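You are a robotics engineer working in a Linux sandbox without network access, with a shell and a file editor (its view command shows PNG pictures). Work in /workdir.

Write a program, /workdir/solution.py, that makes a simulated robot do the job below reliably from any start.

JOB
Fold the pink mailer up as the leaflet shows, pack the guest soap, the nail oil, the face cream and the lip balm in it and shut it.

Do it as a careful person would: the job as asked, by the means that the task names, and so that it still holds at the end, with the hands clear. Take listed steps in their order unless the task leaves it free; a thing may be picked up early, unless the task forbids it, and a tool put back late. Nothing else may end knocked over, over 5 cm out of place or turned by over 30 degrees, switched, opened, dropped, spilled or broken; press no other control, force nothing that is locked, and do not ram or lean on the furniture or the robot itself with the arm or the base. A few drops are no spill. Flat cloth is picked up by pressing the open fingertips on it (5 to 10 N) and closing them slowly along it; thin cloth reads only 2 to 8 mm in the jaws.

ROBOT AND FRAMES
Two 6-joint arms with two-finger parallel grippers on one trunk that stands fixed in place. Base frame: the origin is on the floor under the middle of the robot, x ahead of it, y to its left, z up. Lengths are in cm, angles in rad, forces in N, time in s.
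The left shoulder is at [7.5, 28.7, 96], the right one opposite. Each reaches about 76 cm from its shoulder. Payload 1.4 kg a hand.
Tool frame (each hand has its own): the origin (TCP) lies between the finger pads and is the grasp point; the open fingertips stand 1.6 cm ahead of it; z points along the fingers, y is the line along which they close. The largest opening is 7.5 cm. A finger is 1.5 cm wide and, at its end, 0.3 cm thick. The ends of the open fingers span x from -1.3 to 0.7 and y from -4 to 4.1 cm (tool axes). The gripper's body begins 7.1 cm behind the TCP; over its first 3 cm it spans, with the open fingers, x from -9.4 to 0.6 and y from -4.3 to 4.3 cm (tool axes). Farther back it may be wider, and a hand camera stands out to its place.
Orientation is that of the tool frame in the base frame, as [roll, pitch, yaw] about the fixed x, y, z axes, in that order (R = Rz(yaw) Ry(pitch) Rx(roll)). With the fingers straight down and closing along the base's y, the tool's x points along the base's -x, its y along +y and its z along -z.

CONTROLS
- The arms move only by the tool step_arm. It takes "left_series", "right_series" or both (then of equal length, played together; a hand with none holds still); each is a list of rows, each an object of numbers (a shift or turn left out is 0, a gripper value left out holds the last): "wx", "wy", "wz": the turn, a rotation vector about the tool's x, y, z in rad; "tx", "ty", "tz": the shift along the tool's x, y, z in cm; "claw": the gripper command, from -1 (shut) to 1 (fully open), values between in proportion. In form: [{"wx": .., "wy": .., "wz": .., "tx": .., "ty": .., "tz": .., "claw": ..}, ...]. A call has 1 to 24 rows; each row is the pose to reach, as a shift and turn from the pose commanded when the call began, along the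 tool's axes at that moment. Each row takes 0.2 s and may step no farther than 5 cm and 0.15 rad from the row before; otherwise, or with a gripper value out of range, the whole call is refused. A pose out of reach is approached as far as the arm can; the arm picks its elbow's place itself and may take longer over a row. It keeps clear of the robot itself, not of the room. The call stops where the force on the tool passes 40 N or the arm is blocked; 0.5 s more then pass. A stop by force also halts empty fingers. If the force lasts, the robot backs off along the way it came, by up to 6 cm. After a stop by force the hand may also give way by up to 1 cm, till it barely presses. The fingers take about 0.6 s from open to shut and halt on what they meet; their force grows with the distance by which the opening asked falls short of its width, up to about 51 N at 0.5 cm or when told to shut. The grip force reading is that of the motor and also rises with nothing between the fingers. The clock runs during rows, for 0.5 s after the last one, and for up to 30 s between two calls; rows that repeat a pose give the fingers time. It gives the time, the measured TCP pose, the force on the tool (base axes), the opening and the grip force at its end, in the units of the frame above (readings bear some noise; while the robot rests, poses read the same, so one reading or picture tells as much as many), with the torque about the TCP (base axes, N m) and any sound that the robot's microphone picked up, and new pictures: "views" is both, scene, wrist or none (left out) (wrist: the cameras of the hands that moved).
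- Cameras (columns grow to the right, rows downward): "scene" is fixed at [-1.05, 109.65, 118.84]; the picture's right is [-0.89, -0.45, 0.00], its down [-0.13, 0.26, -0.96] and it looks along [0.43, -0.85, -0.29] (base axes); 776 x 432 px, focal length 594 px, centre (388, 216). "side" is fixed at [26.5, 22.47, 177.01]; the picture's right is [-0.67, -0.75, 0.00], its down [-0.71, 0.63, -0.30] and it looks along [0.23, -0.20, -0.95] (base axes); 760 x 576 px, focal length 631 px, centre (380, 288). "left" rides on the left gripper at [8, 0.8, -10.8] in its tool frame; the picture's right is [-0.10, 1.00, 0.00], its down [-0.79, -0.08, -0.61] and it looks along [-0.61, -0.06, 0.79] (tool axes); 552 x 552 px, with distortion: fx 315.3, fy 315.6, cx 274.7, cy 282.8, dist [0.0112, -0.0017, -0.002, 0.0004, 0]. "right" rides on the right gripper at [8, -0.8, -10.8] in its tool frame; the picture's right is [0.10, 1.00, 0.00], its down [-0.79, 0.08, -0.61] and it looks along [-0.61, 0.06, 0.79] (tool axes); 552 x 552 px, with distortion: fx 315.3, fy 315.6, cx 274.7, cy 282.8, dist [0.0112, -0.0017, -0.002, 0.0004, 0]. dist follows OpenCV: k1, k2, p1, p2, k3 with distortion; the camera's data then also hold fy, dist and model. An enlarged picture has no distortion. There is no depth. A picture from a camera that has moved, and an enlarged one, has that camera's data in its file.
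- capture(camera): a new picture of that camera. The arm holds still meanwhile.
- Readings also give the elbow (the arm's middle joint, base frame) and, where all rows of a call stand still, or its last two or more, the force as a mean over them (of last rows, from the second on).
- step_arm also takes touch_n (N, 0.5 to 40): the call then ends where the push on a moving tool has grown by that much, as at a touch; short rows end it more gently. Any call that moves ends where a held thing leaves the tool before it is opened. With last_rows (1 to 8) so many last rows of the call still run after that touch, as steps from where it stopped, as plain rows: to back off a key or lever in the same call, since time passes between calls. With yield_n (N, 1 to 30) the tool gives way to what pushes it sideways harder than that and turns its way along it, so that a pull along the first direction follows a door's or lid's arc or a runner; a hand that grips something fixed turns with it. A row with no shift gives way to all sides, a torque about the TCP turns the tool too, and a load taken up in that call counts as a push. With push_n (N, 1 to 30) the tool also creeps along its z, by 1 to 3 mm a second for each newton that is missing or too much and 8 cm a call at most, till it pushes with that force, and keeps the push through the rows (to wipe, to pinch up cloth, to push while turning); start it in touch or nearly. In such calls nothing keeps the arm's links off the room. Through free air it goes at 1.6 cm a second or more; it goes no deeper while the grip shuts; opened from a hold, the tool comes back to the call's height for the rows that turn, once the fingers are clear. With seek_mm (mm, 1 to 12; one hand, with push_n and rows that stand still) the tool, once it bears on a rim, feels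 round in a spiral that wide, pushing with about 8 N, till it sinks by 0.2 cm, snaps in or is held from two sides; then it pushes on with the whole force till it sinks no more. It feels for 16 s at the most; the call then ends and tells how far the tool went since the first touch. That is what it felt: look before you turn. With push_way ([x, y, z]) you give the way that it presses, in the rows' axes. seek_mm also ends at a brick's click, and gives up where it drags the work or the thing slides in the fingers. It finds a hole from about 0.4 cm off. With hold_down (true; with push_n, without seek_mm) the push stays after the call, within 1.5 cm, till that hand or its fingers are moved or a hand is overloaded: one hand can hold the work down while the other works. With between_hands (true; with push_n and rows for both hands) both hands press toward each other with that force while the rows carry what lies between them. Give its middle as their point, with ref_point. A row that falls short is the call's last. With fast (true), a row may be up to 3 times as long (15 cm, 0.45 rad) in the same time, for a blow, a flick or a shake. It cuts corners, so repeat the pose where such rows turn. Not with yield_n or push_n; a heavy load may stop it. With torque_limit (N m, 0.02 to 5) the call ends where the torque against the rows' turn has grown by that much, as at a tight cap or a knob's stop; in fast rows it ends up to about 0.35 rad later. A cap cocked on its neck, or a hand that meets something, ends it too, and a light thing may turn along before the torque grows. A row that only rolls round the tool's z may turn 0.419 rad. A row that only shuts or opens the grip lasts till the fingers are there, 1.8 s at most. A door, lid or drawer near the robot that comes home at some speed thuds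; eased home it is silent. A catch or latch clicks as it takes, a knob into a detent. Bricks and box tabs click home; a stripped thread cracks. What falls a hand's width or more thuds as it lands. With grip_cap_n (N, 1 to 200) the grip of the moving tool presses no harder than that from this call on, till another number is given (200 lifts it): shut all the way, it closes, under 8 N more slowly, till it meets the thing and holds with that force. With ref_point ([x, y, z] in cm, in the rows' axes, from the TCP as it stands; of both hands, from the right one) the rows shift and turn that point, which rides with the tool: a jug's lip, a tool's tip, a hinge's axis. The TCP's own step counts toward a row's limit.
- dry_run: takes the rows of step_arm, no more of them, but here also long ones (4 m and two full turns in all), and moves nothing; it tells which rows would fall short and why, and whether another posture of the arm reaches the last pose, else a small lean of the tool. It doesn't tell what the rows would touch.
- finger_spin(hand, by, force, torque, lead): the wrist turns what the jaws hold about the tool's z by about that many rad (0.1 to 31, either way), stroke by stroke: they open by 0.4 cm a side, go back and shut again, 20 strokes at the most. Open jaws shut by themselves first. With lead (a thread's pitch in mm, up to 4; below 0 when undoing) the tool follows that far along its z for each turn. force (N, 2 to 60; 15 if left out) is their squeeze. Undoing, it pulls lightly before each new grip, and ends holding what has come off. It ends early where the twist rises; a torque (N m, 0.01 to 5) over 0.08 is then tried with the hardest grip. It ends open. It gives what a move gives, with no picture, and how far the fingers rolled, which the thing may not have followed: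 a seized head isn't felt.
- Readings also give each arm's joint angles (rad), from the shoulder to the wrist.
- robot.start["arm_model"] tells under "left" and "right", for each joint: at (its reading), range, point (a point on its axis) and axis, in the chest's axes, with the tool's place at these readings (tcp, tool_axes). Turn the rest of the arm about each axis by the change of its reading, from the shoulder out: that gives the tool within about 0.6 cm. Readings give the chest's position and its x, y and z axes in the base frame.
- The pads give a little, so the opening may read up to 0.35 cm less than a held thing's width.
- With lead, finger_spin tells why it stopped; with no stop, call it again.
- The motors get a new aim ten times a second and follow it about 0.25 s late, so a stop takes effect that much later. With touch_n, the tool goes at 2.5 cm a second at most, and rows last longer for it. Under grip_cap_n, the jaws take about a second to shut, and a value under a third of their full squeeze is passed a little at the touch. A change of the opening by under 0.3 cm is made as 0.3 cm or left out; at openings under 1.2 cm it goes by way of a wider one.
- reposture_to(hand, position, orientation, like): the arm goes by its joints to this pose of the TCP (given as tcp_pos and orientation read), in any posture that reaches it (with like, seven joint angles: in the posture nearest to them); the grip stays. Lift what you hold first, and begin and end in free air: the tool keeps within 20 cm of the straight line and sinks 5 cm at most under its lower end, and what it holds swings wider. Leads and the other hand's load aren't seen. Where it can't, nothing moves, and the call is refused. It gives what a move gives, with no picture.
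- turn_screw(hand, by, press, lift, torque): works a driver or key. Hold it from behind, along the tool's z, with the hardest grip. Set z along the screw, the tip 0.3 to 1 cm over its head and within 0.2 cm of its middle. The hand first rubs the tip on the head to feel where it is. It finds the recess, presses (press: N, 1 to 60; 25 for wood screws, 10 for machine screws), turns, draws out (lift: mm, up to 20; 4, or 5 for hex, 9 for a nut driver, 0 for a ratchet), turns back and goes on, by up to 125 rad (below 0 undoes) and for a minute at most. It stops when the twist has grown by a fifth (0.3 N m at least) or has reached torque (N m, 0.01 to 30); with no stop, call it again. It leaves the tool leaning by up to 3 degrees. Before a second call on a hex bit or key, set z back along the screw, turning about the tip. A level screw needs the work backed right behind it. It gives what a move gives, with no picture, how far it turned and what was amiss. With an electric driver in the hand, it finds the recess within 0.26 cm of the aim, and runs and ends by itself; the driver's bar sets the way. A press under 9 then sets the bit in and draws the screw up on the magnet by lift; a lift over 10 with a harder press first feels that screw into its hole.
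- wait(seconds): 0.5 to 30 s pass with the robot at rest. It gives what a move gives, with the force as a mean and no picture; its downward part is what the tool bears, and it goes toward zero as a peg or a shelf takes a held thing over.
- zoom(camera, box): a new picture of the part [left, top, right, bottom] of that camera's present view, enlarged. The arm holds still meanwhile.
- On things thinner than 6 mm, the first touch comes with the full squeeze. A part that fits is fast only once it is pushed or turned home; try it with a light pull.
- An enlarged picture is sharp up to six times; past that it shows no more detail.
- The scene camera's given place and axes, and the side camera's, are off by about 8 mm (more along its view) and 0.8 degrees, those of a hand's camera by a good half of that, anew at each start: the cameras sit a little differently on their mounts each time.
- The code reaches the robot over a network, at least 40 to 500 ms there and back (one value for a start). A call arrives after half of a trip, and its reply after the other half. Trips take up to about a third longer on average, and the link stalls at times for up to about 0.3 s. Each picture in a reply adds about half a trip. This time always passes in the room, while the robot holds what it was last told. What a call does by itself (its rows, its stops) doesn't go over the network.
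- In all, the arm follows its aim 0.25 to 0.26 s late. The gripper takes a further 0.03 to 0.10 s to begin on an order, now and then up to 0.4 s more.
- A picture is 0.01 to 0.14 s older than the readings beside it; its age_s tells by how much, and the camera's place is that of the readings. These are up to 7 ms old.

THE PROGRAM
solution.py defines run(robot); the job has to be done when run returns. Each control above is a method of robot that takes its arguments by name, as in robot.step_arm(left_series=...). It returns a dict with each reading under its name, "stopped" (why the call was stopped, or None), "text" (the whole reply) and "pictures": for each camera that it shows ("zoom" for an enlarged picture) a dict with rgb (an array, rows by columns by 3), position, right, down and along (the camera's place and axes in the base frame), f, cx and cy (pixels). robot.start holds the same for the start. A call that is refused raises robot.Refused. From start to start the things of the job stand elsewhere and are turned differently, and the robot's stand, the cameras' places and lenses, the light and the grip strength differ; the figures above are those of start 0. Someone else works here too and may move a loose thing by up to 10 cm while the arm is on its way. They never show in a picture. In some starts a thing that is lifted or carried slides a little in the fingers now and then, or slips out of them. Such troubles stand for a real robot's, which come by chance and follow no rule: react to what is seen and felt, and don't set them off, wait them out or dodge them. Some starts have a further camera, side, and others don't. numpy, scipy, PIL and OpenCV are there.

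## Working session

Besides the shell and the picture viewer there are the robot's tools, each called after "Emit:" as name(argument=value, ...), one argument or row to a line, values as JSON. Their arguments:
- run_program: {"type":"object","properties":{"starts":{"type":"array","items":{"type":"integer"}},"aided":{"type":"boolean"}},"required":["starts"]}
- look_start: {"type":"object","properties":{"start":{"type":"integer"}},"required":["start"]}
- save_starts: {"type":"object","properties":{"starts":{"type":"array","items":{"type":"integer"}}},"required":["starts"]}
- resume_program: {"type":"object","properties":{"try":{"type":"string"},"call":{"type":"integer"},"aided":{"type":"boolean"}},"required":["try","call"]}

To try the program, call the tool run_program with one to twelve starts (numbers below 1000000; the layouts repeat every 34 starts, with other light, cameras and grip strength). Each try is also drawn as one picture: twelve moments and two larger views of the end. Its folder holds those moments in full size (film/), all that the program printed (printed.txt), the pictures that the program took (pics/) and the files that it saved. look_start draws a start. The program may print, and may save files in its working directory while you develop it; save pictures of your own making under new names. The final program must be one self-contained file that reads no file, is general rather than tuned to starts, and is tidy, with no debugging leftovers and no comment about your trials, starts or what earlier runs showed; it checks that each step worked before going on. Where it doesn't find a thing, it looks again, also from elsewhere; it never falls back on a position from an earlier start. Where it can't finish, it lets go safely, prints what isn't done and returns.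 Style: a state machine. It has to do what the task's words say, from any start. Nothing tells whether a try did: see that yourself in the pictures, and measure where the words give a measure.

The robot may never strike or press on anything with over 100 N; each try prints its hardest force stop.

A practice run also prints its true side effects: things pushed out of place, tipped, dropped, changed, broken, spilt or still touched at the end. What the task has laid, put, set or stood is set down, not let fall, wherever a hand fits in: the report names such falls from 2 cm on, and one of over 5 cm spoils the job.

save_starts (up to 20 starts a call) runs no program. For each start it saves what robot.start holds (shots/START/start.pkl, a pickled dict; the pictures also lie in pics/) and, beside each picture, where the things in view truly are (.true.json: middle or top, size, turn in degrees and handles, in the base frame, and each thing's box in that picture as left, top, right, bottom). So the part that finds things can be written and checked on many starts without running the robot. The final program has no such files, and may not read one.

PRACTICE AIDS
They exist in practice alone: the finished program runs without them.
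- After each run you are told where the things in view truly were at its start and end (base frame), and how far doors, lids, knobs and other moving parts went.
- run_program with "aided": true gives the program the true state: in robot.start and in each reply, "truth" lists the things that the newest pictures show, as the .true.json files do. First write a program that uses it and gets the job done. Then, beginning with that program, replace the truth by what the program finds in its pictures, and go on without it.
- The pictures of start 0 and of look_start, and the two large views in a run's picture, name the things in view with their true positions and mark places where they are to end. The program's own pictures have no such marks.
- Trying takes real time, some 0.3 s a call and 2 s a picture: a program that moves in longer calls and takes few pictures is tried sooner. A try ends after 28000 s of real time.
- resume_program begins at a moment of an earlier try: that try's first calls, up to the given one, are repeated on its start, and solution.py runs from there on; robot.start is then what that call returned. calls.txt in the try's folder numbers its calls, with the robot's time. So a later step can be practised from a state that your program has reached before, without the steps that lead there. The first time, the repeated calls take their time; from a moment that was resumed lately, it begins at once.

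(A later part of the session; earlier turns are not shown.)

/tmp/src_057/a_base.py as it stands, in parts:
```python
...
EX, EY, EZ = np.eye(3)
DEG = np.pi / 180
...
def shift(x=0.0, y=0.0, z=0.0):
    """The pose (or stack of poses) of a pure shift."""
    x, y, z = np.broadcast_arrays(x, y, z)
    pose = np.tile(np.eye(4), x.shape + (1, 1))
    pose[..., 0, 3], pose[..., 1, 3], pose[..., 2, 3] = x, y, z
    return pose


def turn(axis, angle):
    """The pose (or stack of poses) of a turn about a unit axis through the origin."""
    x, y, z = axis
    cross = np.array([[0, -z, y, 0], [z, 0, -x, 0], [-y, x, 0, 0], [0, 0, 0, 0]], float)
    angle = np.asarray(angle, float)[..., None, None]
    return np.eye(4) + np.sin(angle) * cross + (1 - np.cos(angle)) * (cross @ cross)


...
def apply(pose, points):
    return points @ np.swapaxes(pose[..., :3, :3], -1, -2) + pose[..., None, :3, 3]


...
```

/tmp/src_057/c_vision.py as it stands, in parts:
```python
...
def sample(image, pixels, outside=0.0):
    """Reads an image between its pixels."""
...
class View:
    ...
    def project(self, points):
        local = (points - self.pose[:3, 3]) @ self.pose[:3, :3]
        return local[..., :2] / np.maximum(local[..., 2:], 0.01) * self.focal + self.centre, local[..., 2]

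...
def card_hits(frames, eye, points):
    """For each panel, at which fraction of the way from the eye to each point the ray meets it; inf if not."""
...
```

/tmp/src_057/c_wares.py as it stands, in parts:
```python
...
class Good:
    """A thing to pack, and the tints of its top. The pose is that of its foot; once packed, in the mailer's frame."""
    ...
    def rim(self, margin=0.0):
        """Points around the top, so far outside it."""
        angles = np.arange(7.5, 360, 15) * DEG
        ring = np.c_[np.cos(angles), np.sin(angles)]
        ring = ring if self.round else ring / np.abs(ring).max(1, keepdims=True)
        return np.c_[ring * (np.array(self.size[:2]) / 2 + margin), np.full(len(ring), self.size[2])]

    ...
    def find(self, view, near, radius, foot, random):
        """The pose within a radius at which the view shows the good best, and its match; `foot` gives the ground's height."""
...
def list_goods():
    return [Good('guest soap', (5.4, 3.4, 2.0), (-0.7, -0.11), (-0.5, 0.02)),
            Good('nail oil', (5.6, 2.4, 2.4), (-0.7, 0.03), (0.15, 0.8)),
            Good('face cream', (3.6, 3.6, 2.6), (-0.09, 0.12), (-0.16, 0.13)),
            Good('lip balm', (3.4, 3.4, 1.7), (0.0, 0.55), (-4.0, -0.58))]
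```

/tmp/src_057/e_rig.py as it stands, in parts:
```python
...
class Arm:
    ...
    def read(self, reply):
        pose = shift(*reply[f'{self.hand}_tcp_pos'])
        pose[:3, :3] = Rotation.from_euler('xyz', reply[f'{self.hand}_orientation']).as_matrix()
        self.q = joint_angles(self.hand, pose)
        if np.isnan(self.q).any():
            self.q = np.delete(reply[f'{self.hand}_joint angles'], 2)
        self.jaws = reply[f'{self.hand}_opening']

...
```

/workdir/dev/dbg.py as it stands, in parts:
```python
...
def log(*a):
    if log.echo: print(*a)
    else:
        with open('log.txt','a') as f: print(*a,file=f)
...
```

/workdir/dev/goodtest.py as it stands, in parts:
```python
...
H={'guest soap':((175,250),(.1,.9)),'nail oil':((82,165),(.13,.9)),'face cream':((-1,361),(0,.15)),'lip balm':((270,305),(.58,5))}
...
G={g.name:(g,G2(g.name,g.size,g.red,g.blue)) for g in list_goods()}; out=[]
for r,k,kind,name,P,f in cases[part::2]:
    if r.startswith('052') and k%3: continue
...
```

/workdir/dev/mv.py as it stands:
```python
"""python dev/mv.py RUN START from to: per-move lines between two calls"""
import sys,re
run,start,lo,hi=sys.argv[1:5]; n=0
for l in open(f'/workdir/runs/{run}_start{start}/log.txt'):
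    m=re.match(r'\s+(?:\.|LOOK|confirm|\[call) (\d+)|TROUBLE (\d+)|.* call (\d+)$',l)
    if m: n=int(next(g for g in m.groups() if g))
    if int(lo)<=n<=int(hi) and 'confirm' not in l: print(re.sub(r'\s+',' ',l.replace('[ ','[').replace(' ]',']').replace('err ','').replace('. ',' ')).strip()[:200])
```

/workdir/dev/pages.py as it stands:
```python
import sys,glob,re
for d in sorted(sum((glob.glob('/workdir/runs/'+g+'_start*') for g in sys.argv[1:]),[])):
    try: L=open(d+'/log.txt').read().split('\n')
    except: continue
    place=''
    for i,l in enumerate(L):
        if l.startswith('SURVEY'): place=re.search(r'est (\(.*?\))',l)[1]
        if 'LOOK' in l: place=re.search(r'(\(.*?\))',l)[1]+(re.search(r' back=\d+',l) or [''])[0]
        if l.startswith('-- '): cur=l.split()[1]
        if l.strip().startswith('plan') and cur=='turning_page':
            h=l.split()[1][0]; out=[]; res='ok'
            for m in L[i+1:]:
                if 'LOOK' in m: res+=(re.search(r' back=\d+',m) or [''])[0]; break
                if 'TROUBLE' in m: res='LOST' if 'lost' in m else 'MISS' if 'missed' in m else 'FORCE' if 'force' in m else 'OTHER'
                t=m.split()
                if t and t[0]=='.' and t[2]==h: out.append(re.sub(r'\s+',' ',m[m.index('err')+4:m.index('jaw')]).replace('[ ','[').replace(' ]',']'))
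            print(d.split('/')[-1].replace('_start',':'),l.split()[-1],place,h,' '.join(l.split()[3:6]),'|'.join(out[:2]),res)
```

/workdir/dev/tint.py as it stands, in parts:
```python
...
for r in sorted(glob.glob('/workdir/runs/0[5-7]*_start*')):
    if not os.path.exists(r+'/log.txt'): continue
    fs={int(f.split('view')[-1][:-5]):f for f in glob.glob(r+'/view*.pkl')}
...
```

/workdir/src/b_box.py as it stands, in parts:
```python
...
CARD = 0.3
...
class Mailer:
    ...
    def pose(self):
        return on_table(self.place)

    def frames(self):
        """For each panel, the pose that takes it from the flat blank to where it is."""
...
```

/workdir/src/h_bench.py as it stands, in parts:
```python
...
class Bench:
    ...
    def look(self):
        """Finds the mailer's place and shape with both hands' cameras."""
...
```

```bash
cd /workdir && cat > dev/goodtest2.py <<'E'
exec(open('/workdir/dev/goodtest.py').read().split("for r,k,kind")[0])
import re
for r in sorted(glob.glob('/workdir/runs/0[67][12]_start*'))[part::2]:
    L=open(r+'/log.txt').read(); ps=re.findall(r'PACKED (\d+) (\w+ \w+) \[(.*?)\] yaw (\S+)',L)
    if len(ps)<4: continue
    n=min(int(k) for k in re.findall(r'LOOK (\d+)',L) if int(k)>int(ps[-1][0])); d,vs,_,_,m=look(r[14:],n)
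    for v in vs:
        s=r[14:]+' '+v.name
        for _,name,c,yaw in ps:
            c=np.array(c.split(),float); P=m.pose@shift(*c)@turn(EZ,float(yaw)*DEG); g=G[name][0]; pts=apply(P,g.rim())
            vis=(card_hits(m.frames(),v.pose[:3,3],pts).min(0)>.98).mean()
            if vis<.9: continue
            c0=sample(v.smooth,v.project(apply(P,g.rim(-.7)))[0]); red,b=(np.median(np.log((c0[...,j]+2)/(c0[...,1]+2))) for j in (0,2))
            s+=f' | {name.split()[1]} h{np.arctan2(b,red)/DEG%360:.0f} s{np.hypot(red,b):.2f} g{np.median(c0[:,1]):.0f}'
            for g in G[name]:
                p,mm=g.find(v,P[:3,3],19,lambda p:np.full(len(p),CARD),np.random.default_rng(0)); s+=f' {mm:.2f}/{np.linalg.norm((p-P)[:2,3]):.1f}'
        print(s)
E
(OMP_NUM_THREADS=1 timeout 560 python dev/goodtest2.py 0 > /tmp/g0.txt & OMP_NUM_THREADS=1 timeout 560 python dev/goodtest2.py 1 > /tmp/g1.txt; wait); sort /tmp/g0.txt /tmp/g1.txt | grep "|"
```

```text
062_start19 466l | soap h214 s0.34 g158 0.90/0.2 0.97/0.1 | oil h129 s0.33 g119 0.90/0.3 0.90/0.3 | cream h346 s0.16 g108 0.57/9.6 0.58/9.6 | balm h297 s0.81 g95 0.92/0.5 1.00/0.5
062_start19 467r | soap h213 s0.33 g157 0.76/0.8 0.79/0.8 | oil h127 s0.33 g114 0.80/0.4 0.77/0.4 | cream h321 s0.06 g134 0.70/0.5 0.69/0.5 | balm h294 s0.79 g95 0.72/0.5 0.80/0.5
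062_start20 570l | soap h212 s0.32 g169 1.00/0.5 1.00/0.4 | oil h131 s0.34 g128 0.97/0.3 0.97/0.3 | cream h352 s0.25 g82 0.63/8.6 0.54/15.0 | balm h296 s0.85 g100 0.88/0.3 1.00/0.4
062_start20 571r | soap h213 s0.32 g163 0.83/0.4 0.93/0.3 | oil h129 s0.33 g119 0.81/0.2 0.82/0.2 | cream h346 s0.19 g107 0.69/16.4 0.68/16.5 | balm h291 s0.84 g99 0.83/0.7 0.85/0.7
062_start21 503l | soap h213 s0.34 g100 0.55/0.1 0.63/0.4 | oil h129 s0.35 g99 0.80/0.3 0.81/0.3 | cream h354 s0.19 g77 0.70/9.6 0.70/9.6 | balm h295 s0.79 g83 0.88/0.4 0.96/0.4
062_start21 504r | soap h214 s0.32 g105 0.61/0.5 0.65/0.5 | oil h128 s0.34 g105 0.75/0.3 0.73/0.3 | cream h338 s0.11 g100 0.64/8.1 0.65/8.1 | balm h292 s0.80 g87 0.84/0.2 0.93/0.2
062_start44 447l | soap h217 s0.30 g112 0.60/0.5 0.60/0.3 | oil h127 s0.32 g100 0.80/0.4 0.80/0.4 | cream h349 s0.17 g97 0.56/17.1 0.56/17.0 | balm h302 s0.81 g73 0.73/0.6 0.63/0.6
062_start44 448r | soap h215 s0.31 g117 0.51/1.5 0.60/0.2 | oil h127 s0.33 g103 0.74/0.3 0.74/0.3 | cream h355 s0.17 g101 0.50/9.9 0.50/9.9 | balm h301 s0.80 g78 0.64/0.5 0.74/0.5
062_start46 404l | soap h227 s0.25 g98 0.61/0.3 0.68/0.3 | oil h112 s0.27 g85 0.67/0.5 0.75/0.6 | cream h353 s0.19 g113 0.51/18.4 0.53/19.1 | balm h301 s0.77 g73 0.68/0.8 0.73/0.8
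062_start46 405r | soap h230 s0.22 g89 0.49/1.1 0.60/0.2 | oil h119 s0.27 g84 0.58/0.6 0.59/0.6 | cream h359 s0.22 g100 0.62/11.7 0.64/8.1 | balm h300 s0.81 g73 0.66/0.6 0.58/0.6
062_start48 489l | soap h227 s0.25 g99 0.80/0.9 0.83/1.0 | oil h129 s0.35 g110 1.00/0.2 1.00/0.2 | cream h346 s0.18 g113 0.73/19.0 0.75/19.0 | balm h292 s0.79 g107 0.88/0.4 0.96/0.3
062_start48 490r | soap h228 s0.25 g89 0.51/1.0 0.53/0.8 | oil h126 s0.32 g103 0.79/0.3 0.79/0.2 | cream h349 s0.16 g105 0.53/16.8 0.54/15.4 | balm h294 s0.81 g91 0.78/0.2 0.93/0.1
071_start34 491l | soap h219 s0.30 g126 0.80/0.2 0.90/0.4 | oil h118 s0.27 g94 0.93/0.7 0.93/0.8 | cream h340 s0.20 g92 0.55/8.9 0.57/9.1 | balm h293 s0.79 g102 0.92/0.7 1.00/0.7
071_start34 492r | soap h219 s0.27 g126 0.79/0.1 0.83/0.1 | oil h113 s0.26 g97 0.79/0.6 0.80/0.6 | cream h352 s0.23 g103 0.60/9.7 0.61/9.8 | balm h294 s0.79 g99 0.79/0.5 0.83/0.5
071_start35 493l | soap h215 s0.35 g122 0.59/0.2 0.59/0.1 | oil h125 s0.33 g112 0.83/0.4 0.83/0.4 | cream h338 s0.11 g115 0.51/15.7 0.83/0.4 | balm h290 s0.72 g103 0.46/0.6 0.63/0.7
071_start35 494r | soap h216 s0.33 g90 0.38/1.5 0.39/1.5 | oil h120 s0.32 g81 0.52/0.7 0.51/0.7 | cream h347 s0.14 g88 0.52/8.4 0.52/8.4 | balm h290 s0.77 g75 0.30/0.4 0.31/0.4
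071_start36 763l | soap h215 s0.30 g157 0.80/0.5 1.00/0.6 | oil h126 s0.32 g137 1.00/0.4 1.00/0.4 | cream h350 s0.16 g133 0.59/9.3 0.60/9.6 | balm h297 s0.80 g94 0.77/0.6 0.85/0.6
071_start36 764r | soap h214 s0.31 g144 0.80/0.6 0.86/0.6 | oil h127 s0.31 g128 0.87/0.3 0.83/0.4 | cream h356 s0.11 g156 0.56/10.3 0.61/16.7 | balm h295 s0.82 g87 0.67/0.6 0.83/0.6
071_start37 439l | soap h214 s0.33 g148 1.00/0.4 1.00/0.4 | oil h129 s0.34 g131 1.00/0.0 1.00/0.0 | cream h343 s0.14 g125 0.64/18.9 0.64/18.9 | balm h294 s0.80 g102 0.92/0.4 0.92/0.4
071_start37 440r | soap h218 s0.29 g131 0.86/0.6 0.87/0.6 | oil h128 s0.32 g116 0.91/0.1 0.93/0.1 | balm h298 s0.80 g81 0.78/0.6 0.80/0.6
071_start38 461l | soap h212 s0.36 g148 0.70/0.4 0.72/0.4 | oil h130 s0.34 g134 0.92/0.3 0.92/0.3 | cream h352 s0.15 g108 0.56/15.8 0.55/15.0 | balm h291 s0.77 g79 0.69/0.8 0.73/0.8
071_start38 462r | soap h214 s0.34 g118 0.69/0.5 0.69/0.5 | oil h129 s0.35 g105 0.60/0.3 0.60/0.2 | cream h347 s0.06 g114 0.71/0.6 0.80/0.6 | balm h298 s0.79 g56 0.40/1.0 0.39/1.0
071_start49 458l | soap h216 s0.32 g123 0.77/0.7 0.77/0.8 | oil h129 s0.35 g106 0.97/0.4 0.96/0.4 | cream h332 s0.13 g99 0.55/12.1 0.55/12.1 | balm h300 s0.80 g68 0.42/0.8 0.47/0.9
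071_start49 459r | soap h216 s0.32 g139 0.90/0.7 0.89/0.6 | oil h127 s0.34 g121 0.83/0.4 0.82/0.5 | cream h350 s0.19 g101 0.72/19.1 0.72/19.1 | balm h295 s0.83 g86 0.62/0.5 0.66/0.5
071_start85 512l | soap h216 s0.31 g98 0.59/0.5 0.61/0.9 | oil h125 s0.34 g81 0.57/0.3 0.55/0.7 | cream h339 s0.19 g70 0.56/10.4 0.58/10.4 | balm h295 s0.77 g72 0.96/0.8 1.00/0.8
071_start85 513r | soap h216 s0.29 g97 0.57/0.8 0.62/0.8 | oil h127 s0.34 g81 0.64/0.3 0.66/0.3 | balm h296 s0.78 g70 0.54/0.4 0.62/0.4
```

```bash
cd /workdir && python - <<'E'
s=open('dev/goodtest.py').read()
a=s.index("H={"); b=s.index("for r,k,kind")
s=s[:a]+"""H={'guest soap':((-.7,-.075),(-.5,.02)),'nail oil':((-.7,0),(.09,.8)),'face cream':((-.09,.3),(-.16,.13)),'lip balm':((0,.6),(-4,-.53))}
G={g.name:(g,Good(g.name,g.size,*H[g.name])) for g in list_goods()}; out=[]
"""+s[b:]
open('dev/goodtest.py','w').write(s)
E
(OMP_NUM_THREADS=1 timeout 400 python dev/goodtest.py 0 > /tmp/g0.txt & OMP_NUM_THREADS=1 timeout 400 python dev/goodtest.py 1 > /tmp/g1.txt; wait); sort /tmp/g0.txt /tmp/g1.txt; (OMP_NUM_THREADS=1 timeout 160 python dev/goodtest2.py 0 > /tmp/g0.txt & OMP_NUM_THREADS=1 timeout 160 python dev/goodtest2.py 1 > /tmp/g1.txt; wait); sort /tmp/g0.txt /tmp/g1.txt | grep -o "cream[^|]*" | awk '{printf "%s>%s  ",$5,$6}'
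```

```text
055_start22 444 TAKE nail oil [0.76 0.27 2.63 0.99 0.13 0.6 ]
057_start11 436 LOCATE lip balm [0.77 0.04 0.   0.9  0.03 0.  ]
071_start36 512 TAKE nail oil [ 0.8   0.91 25.34  1.    0.13  1.04]
071_start36 590 TAKE nail oil [ 0.79  0.88 22.66  1.    0.21  0.98]
071_start36 666 TAKE nail oil [ 0.83  0.86 23.9   1.    0.2   0.69]
071_start38 441 TAKE lip balm [0.82 0.39 0.   0.88 0.74 0.  ]
197 [0.99 0.22 0.47 0.99 0.21 0.36]
207 [0.98 0.22 0.6  0.99 0.21 0.36]
0.57/9.6>0.93/0.6  0.70/0.5>0.83/1.0  0.63/8.6>0.77/11.2  0.69/16.4>0.69/16.5  0.70/9.6>0.70/9.6  0.64/8.1>0.73/8.5  0.56/17.1>0.95/0.6  0.50/9.9>0.89/0.4  0.51/18.4>1.00/0.4  0.62/11.7>0.76/0.5  0.73/19.0>0.88/0.4  0.53/16.8>0.71/0.2  0.55/8.9>0.69/10.3  0.60/9.7>0.74/6.3  0.51/15.7>1.00/0.3  0.52/8.4>0.66/0.4  0.59/9.3>0.99/0.4  0.56/10.3>0.95/0.5  0.64/18.9>1.00/0.5  0.56/15.8>0.92/0.4  0.71/0.6>0.81/0.6  0.55/12.1>0.73/8.4  0.72/19.1>0.72/19.1  0.56/10.4>0.59/10.4  
```

```bash
cd /workdir && grep -H "is not in the" runs/0[5-7]*/log.txt | cut -c1-120; python dev/mv.py 071 35 447 462 | cut -c1-160; sed -n 448,461p runs/071_start35/calls.txt; grep -n "thud" runs/0[5-7]*/log.txt | cut -c1-200; grep -n "def grip" -A22 src/e_rig.py; grep -n "def play" -A40 src/e_rig.py
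```

```text
runs/055_start17/log.txt:TROUBLE 787 the nail oil is not in the right hand
runs/055_start8/log.txt:TROUBLE 512 the guest soap is not in the right hand
runs/062_start44/log.txt:TROUBLE 417 the lip balm is not in the right hand
runs/071_start35/log.txt:TROUBLE 460 the lip balm is not in the right hand
runs/071_start36/log.txt:TROUBLE 729 the lip balm is not in the right hand
450 r [-0.1 -0.2 -0.1] F [0.1 -0.1 0.6] jaw 7.5
452 r [-0 -0 -0.1] F [0 0.1 0.3] jaw 3.34
TAKE 452 right [35.2,-13.8,75.2] up[-1,1,10] cam[-9,4,-2] lip balm [35.3 -13.8 74.6] yaw 156 | true [35.6 -13.9 75.4] yaw -112.0 tilt 0 ['balm 1.00'] jaws 3.34 
[call 453] heard: thud
457 r [-0.1 -0.1 -0.2] F [-0.1 -0.4 1.2] jaw 0.0
459 r [-0.1 -0.1 -0.2] F [0 -0.2 1.] jaw 1.01
TROUBLE 460 the lip balm is not in the right hand
448 1450.0 s step_arm
449 1450.3 s capture
450 1453.4 s step_arm
451 1458.3 s step_arm
452 1460.6 s step_arm
453 1463.3 s step_arm
454 1468.0 s step_arm
455 1469.0 s reposture_to
456 1469.4 s capture
457 1471.3 s step_arm
458 1473.6 s step_arm
459 1475.6 s step_arm
460 1477.8 s step_arm
461 1480.2 s step_arm
runs/055_start17/log.txt:444:   [call 780 ] heard: thud
runs/071_start35/log.txt:276:   [call 453 ] heard: thud
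146:    def grip(self, hand, opening, force):
147-        """Moves the fingers alone; from now on they squeeze no harder than this force."""
148-        self.arms[hand].opening = opening
149-        rows = [{'claw': float(2 * opening / WIDE - 1)}] * 6
150-        self.note(self.robot.step_arm(**{f'{hand}_series': rows}, grip_cap_n=float(force)))
151-        if self.reply['stopped']:
152-            for arm in self.arms.values():
153-                arm.told, arm.adrift = arm.q, True
154-
155-    def clearance(self, hand, q, opening, things=()):
156-        """For each posture, the smallest gap of the arm and its load to the room, the other arm and the things."""
157-        arm = self.arms[hand]
158-        balls = arm_balls(arm.model, q, opening)
159-        gaps = [self.room.gaps(balls).min(-1), self.room.body_gap(balls), gap_between(balls, self.arms[OTHER[hand]].balls()) - 1.5]
160-        gaps += [(thing.distance(balls) - BALL_RADII).min(-1) for thing in things]
161-        if arm.load is not None:
162-            gaps += [thing.distance(apply(arm.model.tool(q), arm.load)).min(-1) for thing in things]
163-        return np.min(gaps, 0)
164-
165-    def detour(self, hand, ends, size):
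166-        """Random postures between two ends: the hand draws back from each, and swings out by about this much."""
167-        model = self.arms[hand].model
168-        up, back = self.random.uniform(0, [[8], [10]], (2, 2)) * self.random.integers(0, 2, (2, 2))
104:    def play(self, paths):
105-        """Runs paths of rows (six joint angles and the opening), one for each hand that moves."""
106-        length, orders = max(len(path) for path in paths.values()), {}
107-        for hand, path in paths.items():
108-            path = np.asarray(path)[np.minimum(np.arange(length), len(path) - 1)]
109-            if joint_room(path[:, :6]).min() < -0.03:
110-                raise Trouble(f'the {hand} arm cannot reach')
111-            orders[hand] = np.c_[self.arms[hand].orders(path[:, :6]), path[:, 6]]
112-        orders = {hand: orders.get(hand, np.tile([*arm.told, arm.opening], (length, 1))) for hand, arm in self.arms.items()}
113-        while any(len(rows) for rows in orders.values()):
114-            orders = self.step(orders)
115-
116-    def step(self, orders):
117-        """Makes one call out of the first of these orders and returns those that are left."""
118-        orders = {hand: np.r_[[[*self.arms[hand].told, self.arms[hand].opening]], rows] for hand, rows in orders.items()}
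119-        far, turned = np.max([strides(tool_pose(hand, rows[:, :6])) for hand, rows in orders.items()], 0)
120-        counts = np.ceil(np.maximum(far / 4.6, turned / 0.14) + 1e-6)
121-        orders = {hand: np.r_[rows[:1], subdivided(rows, counts)] for hand, rows in orders.items()}
122-        self.note(self.robot.step_arm(**{f'{hand}_series': self.arms[hand].series(rows[1:ROWS + 1]) for hand, rows in orders.items()}))
123-        done = self.rows_done(orders)
124-        return {hand: rows[done + 1:] for hand, rows in orders.items()}
125-
126-    def rows_done(self, orders):
127-        """How many rows the last call has run; if it ended early, what the arms are told now is worked out."""
128-        short = re.search(r'(\w+) hand out of reach.*?row (\d+).*?short by ([\d.]+) cm', self.reply['text'])
129-        lost_touch = re.search(r'row (\d+).*held thing left', self.reply['stopped'] or '')
130-        if lost_touch:
131-            for arm in self.arms.values():
132-                arm.told, arm.adrift = arm.q, True
133-            return int(lost_touch[1]) - 1
134-        if not short and not self.reply['stopped']:
135-            return ROWS
136-        if "robot's body" in self.reply['text']:
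137-            self.room.body_front = min(self.room.body_front + 0.5, 18.6)
138-        for hand, arm in self.arms.items():
139-            arm.forget_aim()
140-            if not self.reply['stopped']:
141-                ends = orders[hand][int(short[2]) - 1:][:2, :6]
142-                share = min(float(short[3]) / (strides(tool_pose(hand, ends))[0][0] + 0.01), 1) * (hand == short[1])
143-                arm.told = ends[1] + share * (ends[0] - ends[1])
144-        raise Trouble(f'a move was cut short: {self.reply["stopped"] or "out of reach"}')
```

```bash
cd /workdir && python - <<'E'
s=open('src/c_wares.py').read()
s=s.replace("(-0.7, -0.11), (-0.5, 0.02)","(-0.7, -0.075), (-0.5, 0.02)").replace("(-0.7, 0.03), (0.15, 0.8)","(-0.7, 0.0), (0.09, 0.8)").replace("(-0.09, 0.12), (-0.16, 0.13)","(-0.09, 0.28), (-0.16, 0.13)").replace("(0.0, 0.55), (-4.0, -0.58)","(0.0, 0.6), (-4.0, -0.53)")
open('src/c_wares.py','w').write(s)
E
python dev/pages.py 071 | cut -c1-260; grep -n "def lift_by_friction" -B3 -A75 src/f_strokes.py
```

```text
071:34 65 (38.01 17.41 -15.7) l [-8.1,5.8,0.6] up[-2,0,10] cam[0,-10,0] [0.3 0.1 0.1] F [6.9 -0.2 -1.6] |[6.7 1.3 1.8] F [-0.5 0.1 1.5]  LOST
071:34 85 (38.14 14.60 -18.1) l [-8.1,6.1,0.8] up[-2,-1,10] cam[0,10,1] [0.5 -0.1 0.3] F [7.2 0.6 -4.5] |[6.4 -1.4 1.7] F [-0.5 -0.3 1.6]  LOST
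071:34 98 (38.36 14.53 -18.3) l [-8.1,5.3,0.5] up[-1,0,10] cam[0,-10,0] [0.2 0.1 0.2] F [6.9 -0.1 -2.3] |[0.1 0.2 -0.4] F [10.4 -0. -5.]  ok back=36
071:35 63 (36.67 13.48 -21.6) l [-8.1,-7.0,0.6] up[-1,1,10] cam[0,-10,1] [0.4 0.3 -0.1] F [6.2 -0.5 -1.3] |[0.8 0.3 -0.2] F [9.8 -0.4 -5.9]  ok back=29
071:36 75 (43.77 23.22 -27.8) l [-8.1,-4.5,0.7] up[-2,0,10] cam[0,-10,0] [0.2 0. 0.2] F [6.7 0.1 -1.7] |[6.2 1.9 1.4] F [-0.4 -0.5 1.3]  LOST
071:36 86 (43.86 23.27 -28.1) l [-8.1,-5.5,0.8] up[-2,0,10] cam[0,-10,0] [0.2 0.1 0.2] F [6.8 -0.1 -1.8] |[6.1 1.9 1.6] F [-0. -0.6 1.2]  LOST
071:36 148 (45.61 23.09 -34.5) l [-6.7,-3.5,3.0] up[-3,-1,9] cam[0,10,1] [0.1 0. 0.1] F [0.6 0.4 -1.7] |[-2.5 -0.1 -0.6] F [5.2 0.5 -1.4]  LOST
071:36 161 (45.74 22.98 -34.6) l [-6.0,-4.6,3.0] up[-1,0,10] cam[0,10,0] [0.5 0. 0.] F [-1. -0.4 1.] |[-1.4 -0.2 -0.6] F [3.8 0.3 -0.5]  ok back=29
071:37 66 (40.90 19.90 -12.8) l [-8.1,-5.7,0.7] up[-2,0,10] cam[0,-10,0] [0.4 0.3 -0.1] F [6.2 -0.5 -0.6] |[5.5 0.9 1.] F [0.7 0.1 1.3]  LOST back=25
071:37 91 (40.14 14.62 4.5) back=8 r [-8.5,-5.5,1.5] up[-1,-5,8] cam[1,-8,-5] [-0.1 -0.2 -0.5] F [1.2 0.2 0.8] |[0.5 -0.3 -0.1] F [1.1 -0.1 0.5]  ok back=35
071:38 63 (38.03 13.45 -12.0) l [-8.1,-6.2,0.5] up[-1,1,10] cam[0,-10,1] [0.4 0.7 -0.3] F [6.2 -1.3 -1.6] |[5. 0.9 0.1] F [1.1 1.1 1.1]  LOST back=19
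071:38 75 (45.55 12.20 -9.0) back=19 l [-8.0,3.1,4.1] up[-2,0,10] cam[0,10,0] [0.1 -0.1 -0.3] F [-0. -0.1 1.8] |[0.4 -0.1 0.3] F [1.8 0.1 -0.9]  ok back=36
071:49 65 (32.98 9.33 23.3) r [-8.1,-6.7,0.6] up[-1,-1,10] cam[0,-10,-1] [0.3 -0.3 0.2] F [6.8 0.7 -2.6] |[-0.5 -0.4 -1.1] F [10.3 -0.7 -3.5]  ok back=36
071:85 74 (37.52 11.50 95.8) r [-8.1,4.0,0.8] up[-1,4,9] cam[1,9,-4] [0.2 0.2 0.2] F [7.3 -0.9 -3.2] |[-0.6 0.4 -1.3] F [11. 1.1 -4.7]  ok back=33
196-    return spot(-11.43, stroke.between(2.8, 7.3) * stroke.either(-1, 1), 0)
197-
198-
199:def lift_by_friction(stroke):
200-    """The fingertip slides over the table up to the front edge and lifts it, squeezing hard, till the back crease gives a little."""
201-    stroke.move(0, -2.5, gap=0.35)
202-    stroke.move(0, 0, gap=0.35, pace=0.7)
203-    stroke.move(0, 0, gap=0.35, down=2.5)
204-    stroke.move(0, 0, squeeze=2.5, down=2.5, pace=0.4)
205-    stroke.move(0, 0, squeeze=7, down=5.5, pace=0.8)
206-    stroke.move(0, 0, squeeze=7, down=1.8, pace=0.25, dwell=0.1)
207-    stroke.move(0, 0, squeeze=7, pace=1.5)
208-    firmest = np.interp(stroke.mailer['back'], [1.5, 4], [13, 8])
209-    for now in (10, 20, 32, 44):
210-        stroke.move(now, 0, 2, squeeze=np.interp(now, [0, 20], [7, firmest]), dwell=1.5 * (now == 44))
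211-    stroke.move(28, 0, squeeze=5)
212-    stroke.move(14, 0, squeeze=1)
213-    stroke.move(14, 0, gap=1.2)
214-
215-
216-def turning_page(mailer, random):
217-    """With the lid held down, the front is lifted like a page, which breaks the back crease.
218-
219-    The fingers then hold the front wall and set it down upright, which breaks its crease too.
220-    """
221-    back, front = mailer['back'], mailer['front'] * (mailer['front'] > BROKEN)
222-    stroke = Hook(mailer.changed({'front': front}, lying=mailer.lying), random, 1200, touched=('front', 'base'))
223-    stroke.aim('back', 'front', front_edge(stroke), (6, 12), (-35, 35), 'back')
224-    stroke.holding = lambda: holding_down(stroke, (8, -12), (14, 12))
225-
226-    def grip(*angles, drawn=0.0, outer=0.0, lying='back', **changes):
227-        shape = mailer.changed(zip(('back', 'front'), angles), lying=lying)
228-        pose = hand_pose(stroke.edge + (2.8 - drawn) * EX, heading_of(-EX), 90, stroke.pitch, stroke.twist, outer)
229-        stroke.add(shape=shape, pose=shape.frame('front') @ pose, **changes)
230-
231-    if front:
232-        grip(back, front, drawn=5.3, opening=3.0, behind=6)
233-        grip(back, front)
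234-        grip(back, front, opening=0.0, dwell=0.4, pinched=True)
235-        for now in steps(back, 78, 20):
236-            grip(now, min(front, 78 - now))
237-    else:
238-        start = max(back, 8.5)
239-        if back < 7:
240-            lift_by_friction(stroke)
241-        else:
242-            stroke.move(start, -2.5, gap=1.2)
243-        stroke.move(start, 2, gap=1.2, pace=0.8)
244-        stroke.move(start, 2, squeeze=3)
245-        for now in steps(start, 62, 15):
246-            stroke.move(now, 2, effort(start, now), squeeze=np.interp(now, [22, 35, 62], [5, 3, 0.5]), dwell=0.1 * (now == 62))
247-        grip(78, 0, outer=1.1, opening=2.5, behind=6, force=2 * EX)
248-    grip(78, 0, opening=0.0, force=2 * EX, dwell=5, pinched=True)
249-    grip(58, 30, force=0.0)
250-    grip(35, 55)
251-    grip(0, 90, held=False)
252-    grip(35, 110, lying='base', dwell=6)
253-    grip(35, 80, lying='base')
254-    stroke.add(shape=mailer.changed({'back': 35, 'front': 60}), opening=4.5)
255-    stroke.add(pose=stroke.latest.pose @ shift(z=-5))
256-    return stroke
257-
258-
259-def raising_front(mailer, random, angle, dwell):
260-    stroke = Hook(mailer, random, 600, touched=('front',))
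261-    stroke.aim('front', 'front', front_edge(stroke), (45 - min(mailer['front'], 60), 30))
262-    return stroke.fold(angle, 1.2, dwell)
263-
264-
265-def raising_back(mailer, random, angle, dwell):
266-    """The back wall is folded by way of a wing of the lid, whose creases are still stiff."""
267-    stroke = Hook(mailer, random, 3000, touched=('left wing', 'right wing'))
268-    share = stroke.between(0.45, 0.7)
269-    sides = [s for side, s in SIDE.items() if mailer[f'{side} wing'] < mailer[f'{OTHER[side]} wing'] + 18]
270-    edge = spot(21.65 - 1.72 * share, stroke.either(*sides) * (8.2 + 4.87 * share), 0)
271-    stroke.aim('back', 'lid', edge, (25 - min(mailer['back'], 40), 45))
272-    return stroke.fold(angle, 2.4, dwell)
273-
274-
```

```bash
cd /workdir && python dev/mv.py 071 85 332 368 | cut -c1-220; sed -n 335,346p runs/071_start85/calls.txt; grep -n "def pressing_ridge" -A45 src/f_strokes.py; grep -c "arm was blocked" runs/0[5-7]*/log.txt | grep -v ":0"
```

```text
LOOK 334 1034s n2 sh0.90 cpu6 (37.95 18.60 -3.7) front=90 back=89 lfe=87 lo=52 lt=38 li=70 rfe=82 rbe=90 ro=89 rt=93 ri=86
(-0.06 -0.04 0.2) li=3 rt=11
-- pressing_ridge right
plan right -0.73 [0.5,-9.0,4.1] up[-2,-9,5] cam[10,-1,1] hold [-5.6,4.2,3.1] up[0,0,10] cam[0,10,0] call 334
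338 l [-0.2 0.1 -0.1] F [-0 -0.1 -0.1] jaw 0.24
339 l [-0.1 -0.1 -0.1] F [-0 -0 -14.3] jaw 0.24
TROUBLE 343 a move was cut short: stopped in row 8 (right hand): the arm was blocked; the commanded pose is now the measured one
345 l [0.1 0.1 -0.3] F [-0.2 -0.8 2.6] jaw 3.54
LOOK 351 1083s n2 sh0.80 cpu5 (37.73 18.64 -3.4) front=92 back=89 lfe=87 lo=52 lt=40 li=66 rfe=81 rbe=90 ro=89 rt=93 ri=86
(-0.08 0.00 -0.2) lbe=-85
-- pressing_ridge right
plan right -0.72 [0.3,-8.9,4.1] up[-1,-9,5] cam[10,-1,1] hold [-5.6,3.7,3.1] up[0,0,10] cam[0,10,0] call 351
356 l [-0.2 0.1 -0.2] F [-0.1 -0.3 1.6] jaw 0.24
357 l [-0.3 0 -0.2] F [ 0 0 -13.6] jaw 0.24
361 r [-1.4 -0.5 -1.6] F [ 1.6 4.3 -22.4] jaw 5.37
363 r [0 0 0.] F [0.1 0.4 -0.1] jaw 7.48
364 l [-0.1 0.1 -0.1] F [-0 -0.6 0.9] jaw 3.51
LOOK 368 1132s n2 sh0.93 cpu5 (37.33 18.66 -2.8) front=92 back=89 lfe=87 lbe=87 lo=52 lt=39 li=68 rfe=80 rbe=90 ro=87 rt=93 ri=86
(-0.08 -0.08 0.4) rfe=-10
-- pressing_ridge left
plan left -0.34 [-1.0,10.7,5.6] up[-5,8,4] cam[-9,-4,-2] hold [-5.6,-6.7,3.2] up[0,-1,10] cam[0,-10,-1] call 368
335 1044.6 s step_arm
336 1049.8 s step_arm
337 1049.9 s capture
338 1053.4 s step_arm
339 1055.2 s step_arm
340 1060.7 s step_arm
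341 1062.7 s step_arm
342 1068.0 s step_arm
343 1070.7 s step_arm
344 1073.5 s step_arm
345 1077.1 s step_arm
346 1079.3 s step_arm
485:def pressing_ridge(mailer, random, side):
486-    """The pad of the inner finger presses the top of a side down; the outer finger stands that side up if it has sprung open."""
487-    stroke = Roll(mailer, random, 2000, touched=side_parts(side), behind=5, pace=0.8)
488-    stroke.aim(side, (-20, 45))
489-    start, lean = stroke.start, stroke.between(57, 67)
490-    stroke.costs += np.abs(lean - 63) / 30
491-    upright, tip = (90, *start[1:]), 8.9 + 6.4j - 1.4 * np.exp(1j * (90 - lean) * DEG)
492-    if mailer.rolled(side):
493-        for height in (3, 0.6):
494-            stroke.move(start, tip + height * 1j, lean, 5.2)
495-    else:
496-        for low in (17.5 + 4j, 16.3 + 0.7j, 13.5 + 0.7j) if start[0] < 42 else (stroke.point(start, 12) + 5 + 3j,):
497-            stroke.move(start, low, lean, WIDE, finger=1)
498-        for now, offset, force in ((max(start[0], 42), 1.2, 0), (72, 0.2, -2), (90, 0, -4)):
499-            stroke.move((now, *start[1:]), stroke.point((now, *start[1:]), 12) + offset, lean, WIDE, force, 1)
500-        stroke.move(upright, tip, lean, 3.6, -4 - 1j)
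501-        stroke.move(upright, tip, lean, 3.6, -4 - 12j, dwell=0.1)
502-    stroke.move((90, 90, min(start[2], 90)), tip - 0.4 - 0.5j, lean, 5.2, -3 - 21j, dwell=2.5, pace=0.3)
503-    stroke.move(upright, tip, lean, 5.2, pace=1.0)
504-    stroke.move(start, tip + 3 + 3j, lean, WIDE)
505-    stroke.move(start, tip + 8 + 7j, lean, WIDE, pace=1.4)
506-    return stroke
507-
508-
509-def folding_tuck(mailer, random, angle, dwell):
510-    """The fingers take the tuck and turn it, while they keep the lid upright."""
511-    stroke, start = Pinch(mailer, random, 3000), mailer['tuck']
512-    stroke.holding = lambda: holding_front(stroke)
513-    rest = max(rest_angle(angle, dwell), start)
514-    stroke.take('tuck', spot(27.45, stroke.between(-6, 6), 0), EX, (-85, 85), 3.2, 4.5)
515-    for now in steps(start, angle, 20):
516-        stroke.move(mailer.changed({'tuck': now}), force=1.3 * effort(start, now) * EX, dwell=dwell * (now == angle))
517-    for now in steps(angle, rest, 25):
518-        stroke.move(mailer.changed({'tuck': now}), force=1.3 * effort(rest, now) * EX)
519-    return stroke.leave()
520-
521-
522-def folding_wing(mailer, random, side, angle, dwell):
523-    """A wing is pushed near the lid's crease, where that bears the push."""
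524-    stroke = pushing(mailer, random, f'{side} wing', 3.9, (16.2, 17.0), angle, dwell, True)
525-    stroke.holding = lambda: holding_front(stroke)
526-    return stroke
527-
528-
529-def backing(work):
530-    """Both fingertips stand behind the back wall."""
runs/054_start2/log.txt:1
runs/055_start22/log.txt:1
runs/057_start10/log.txt:2
runs/071_start85/log.txt:1
```

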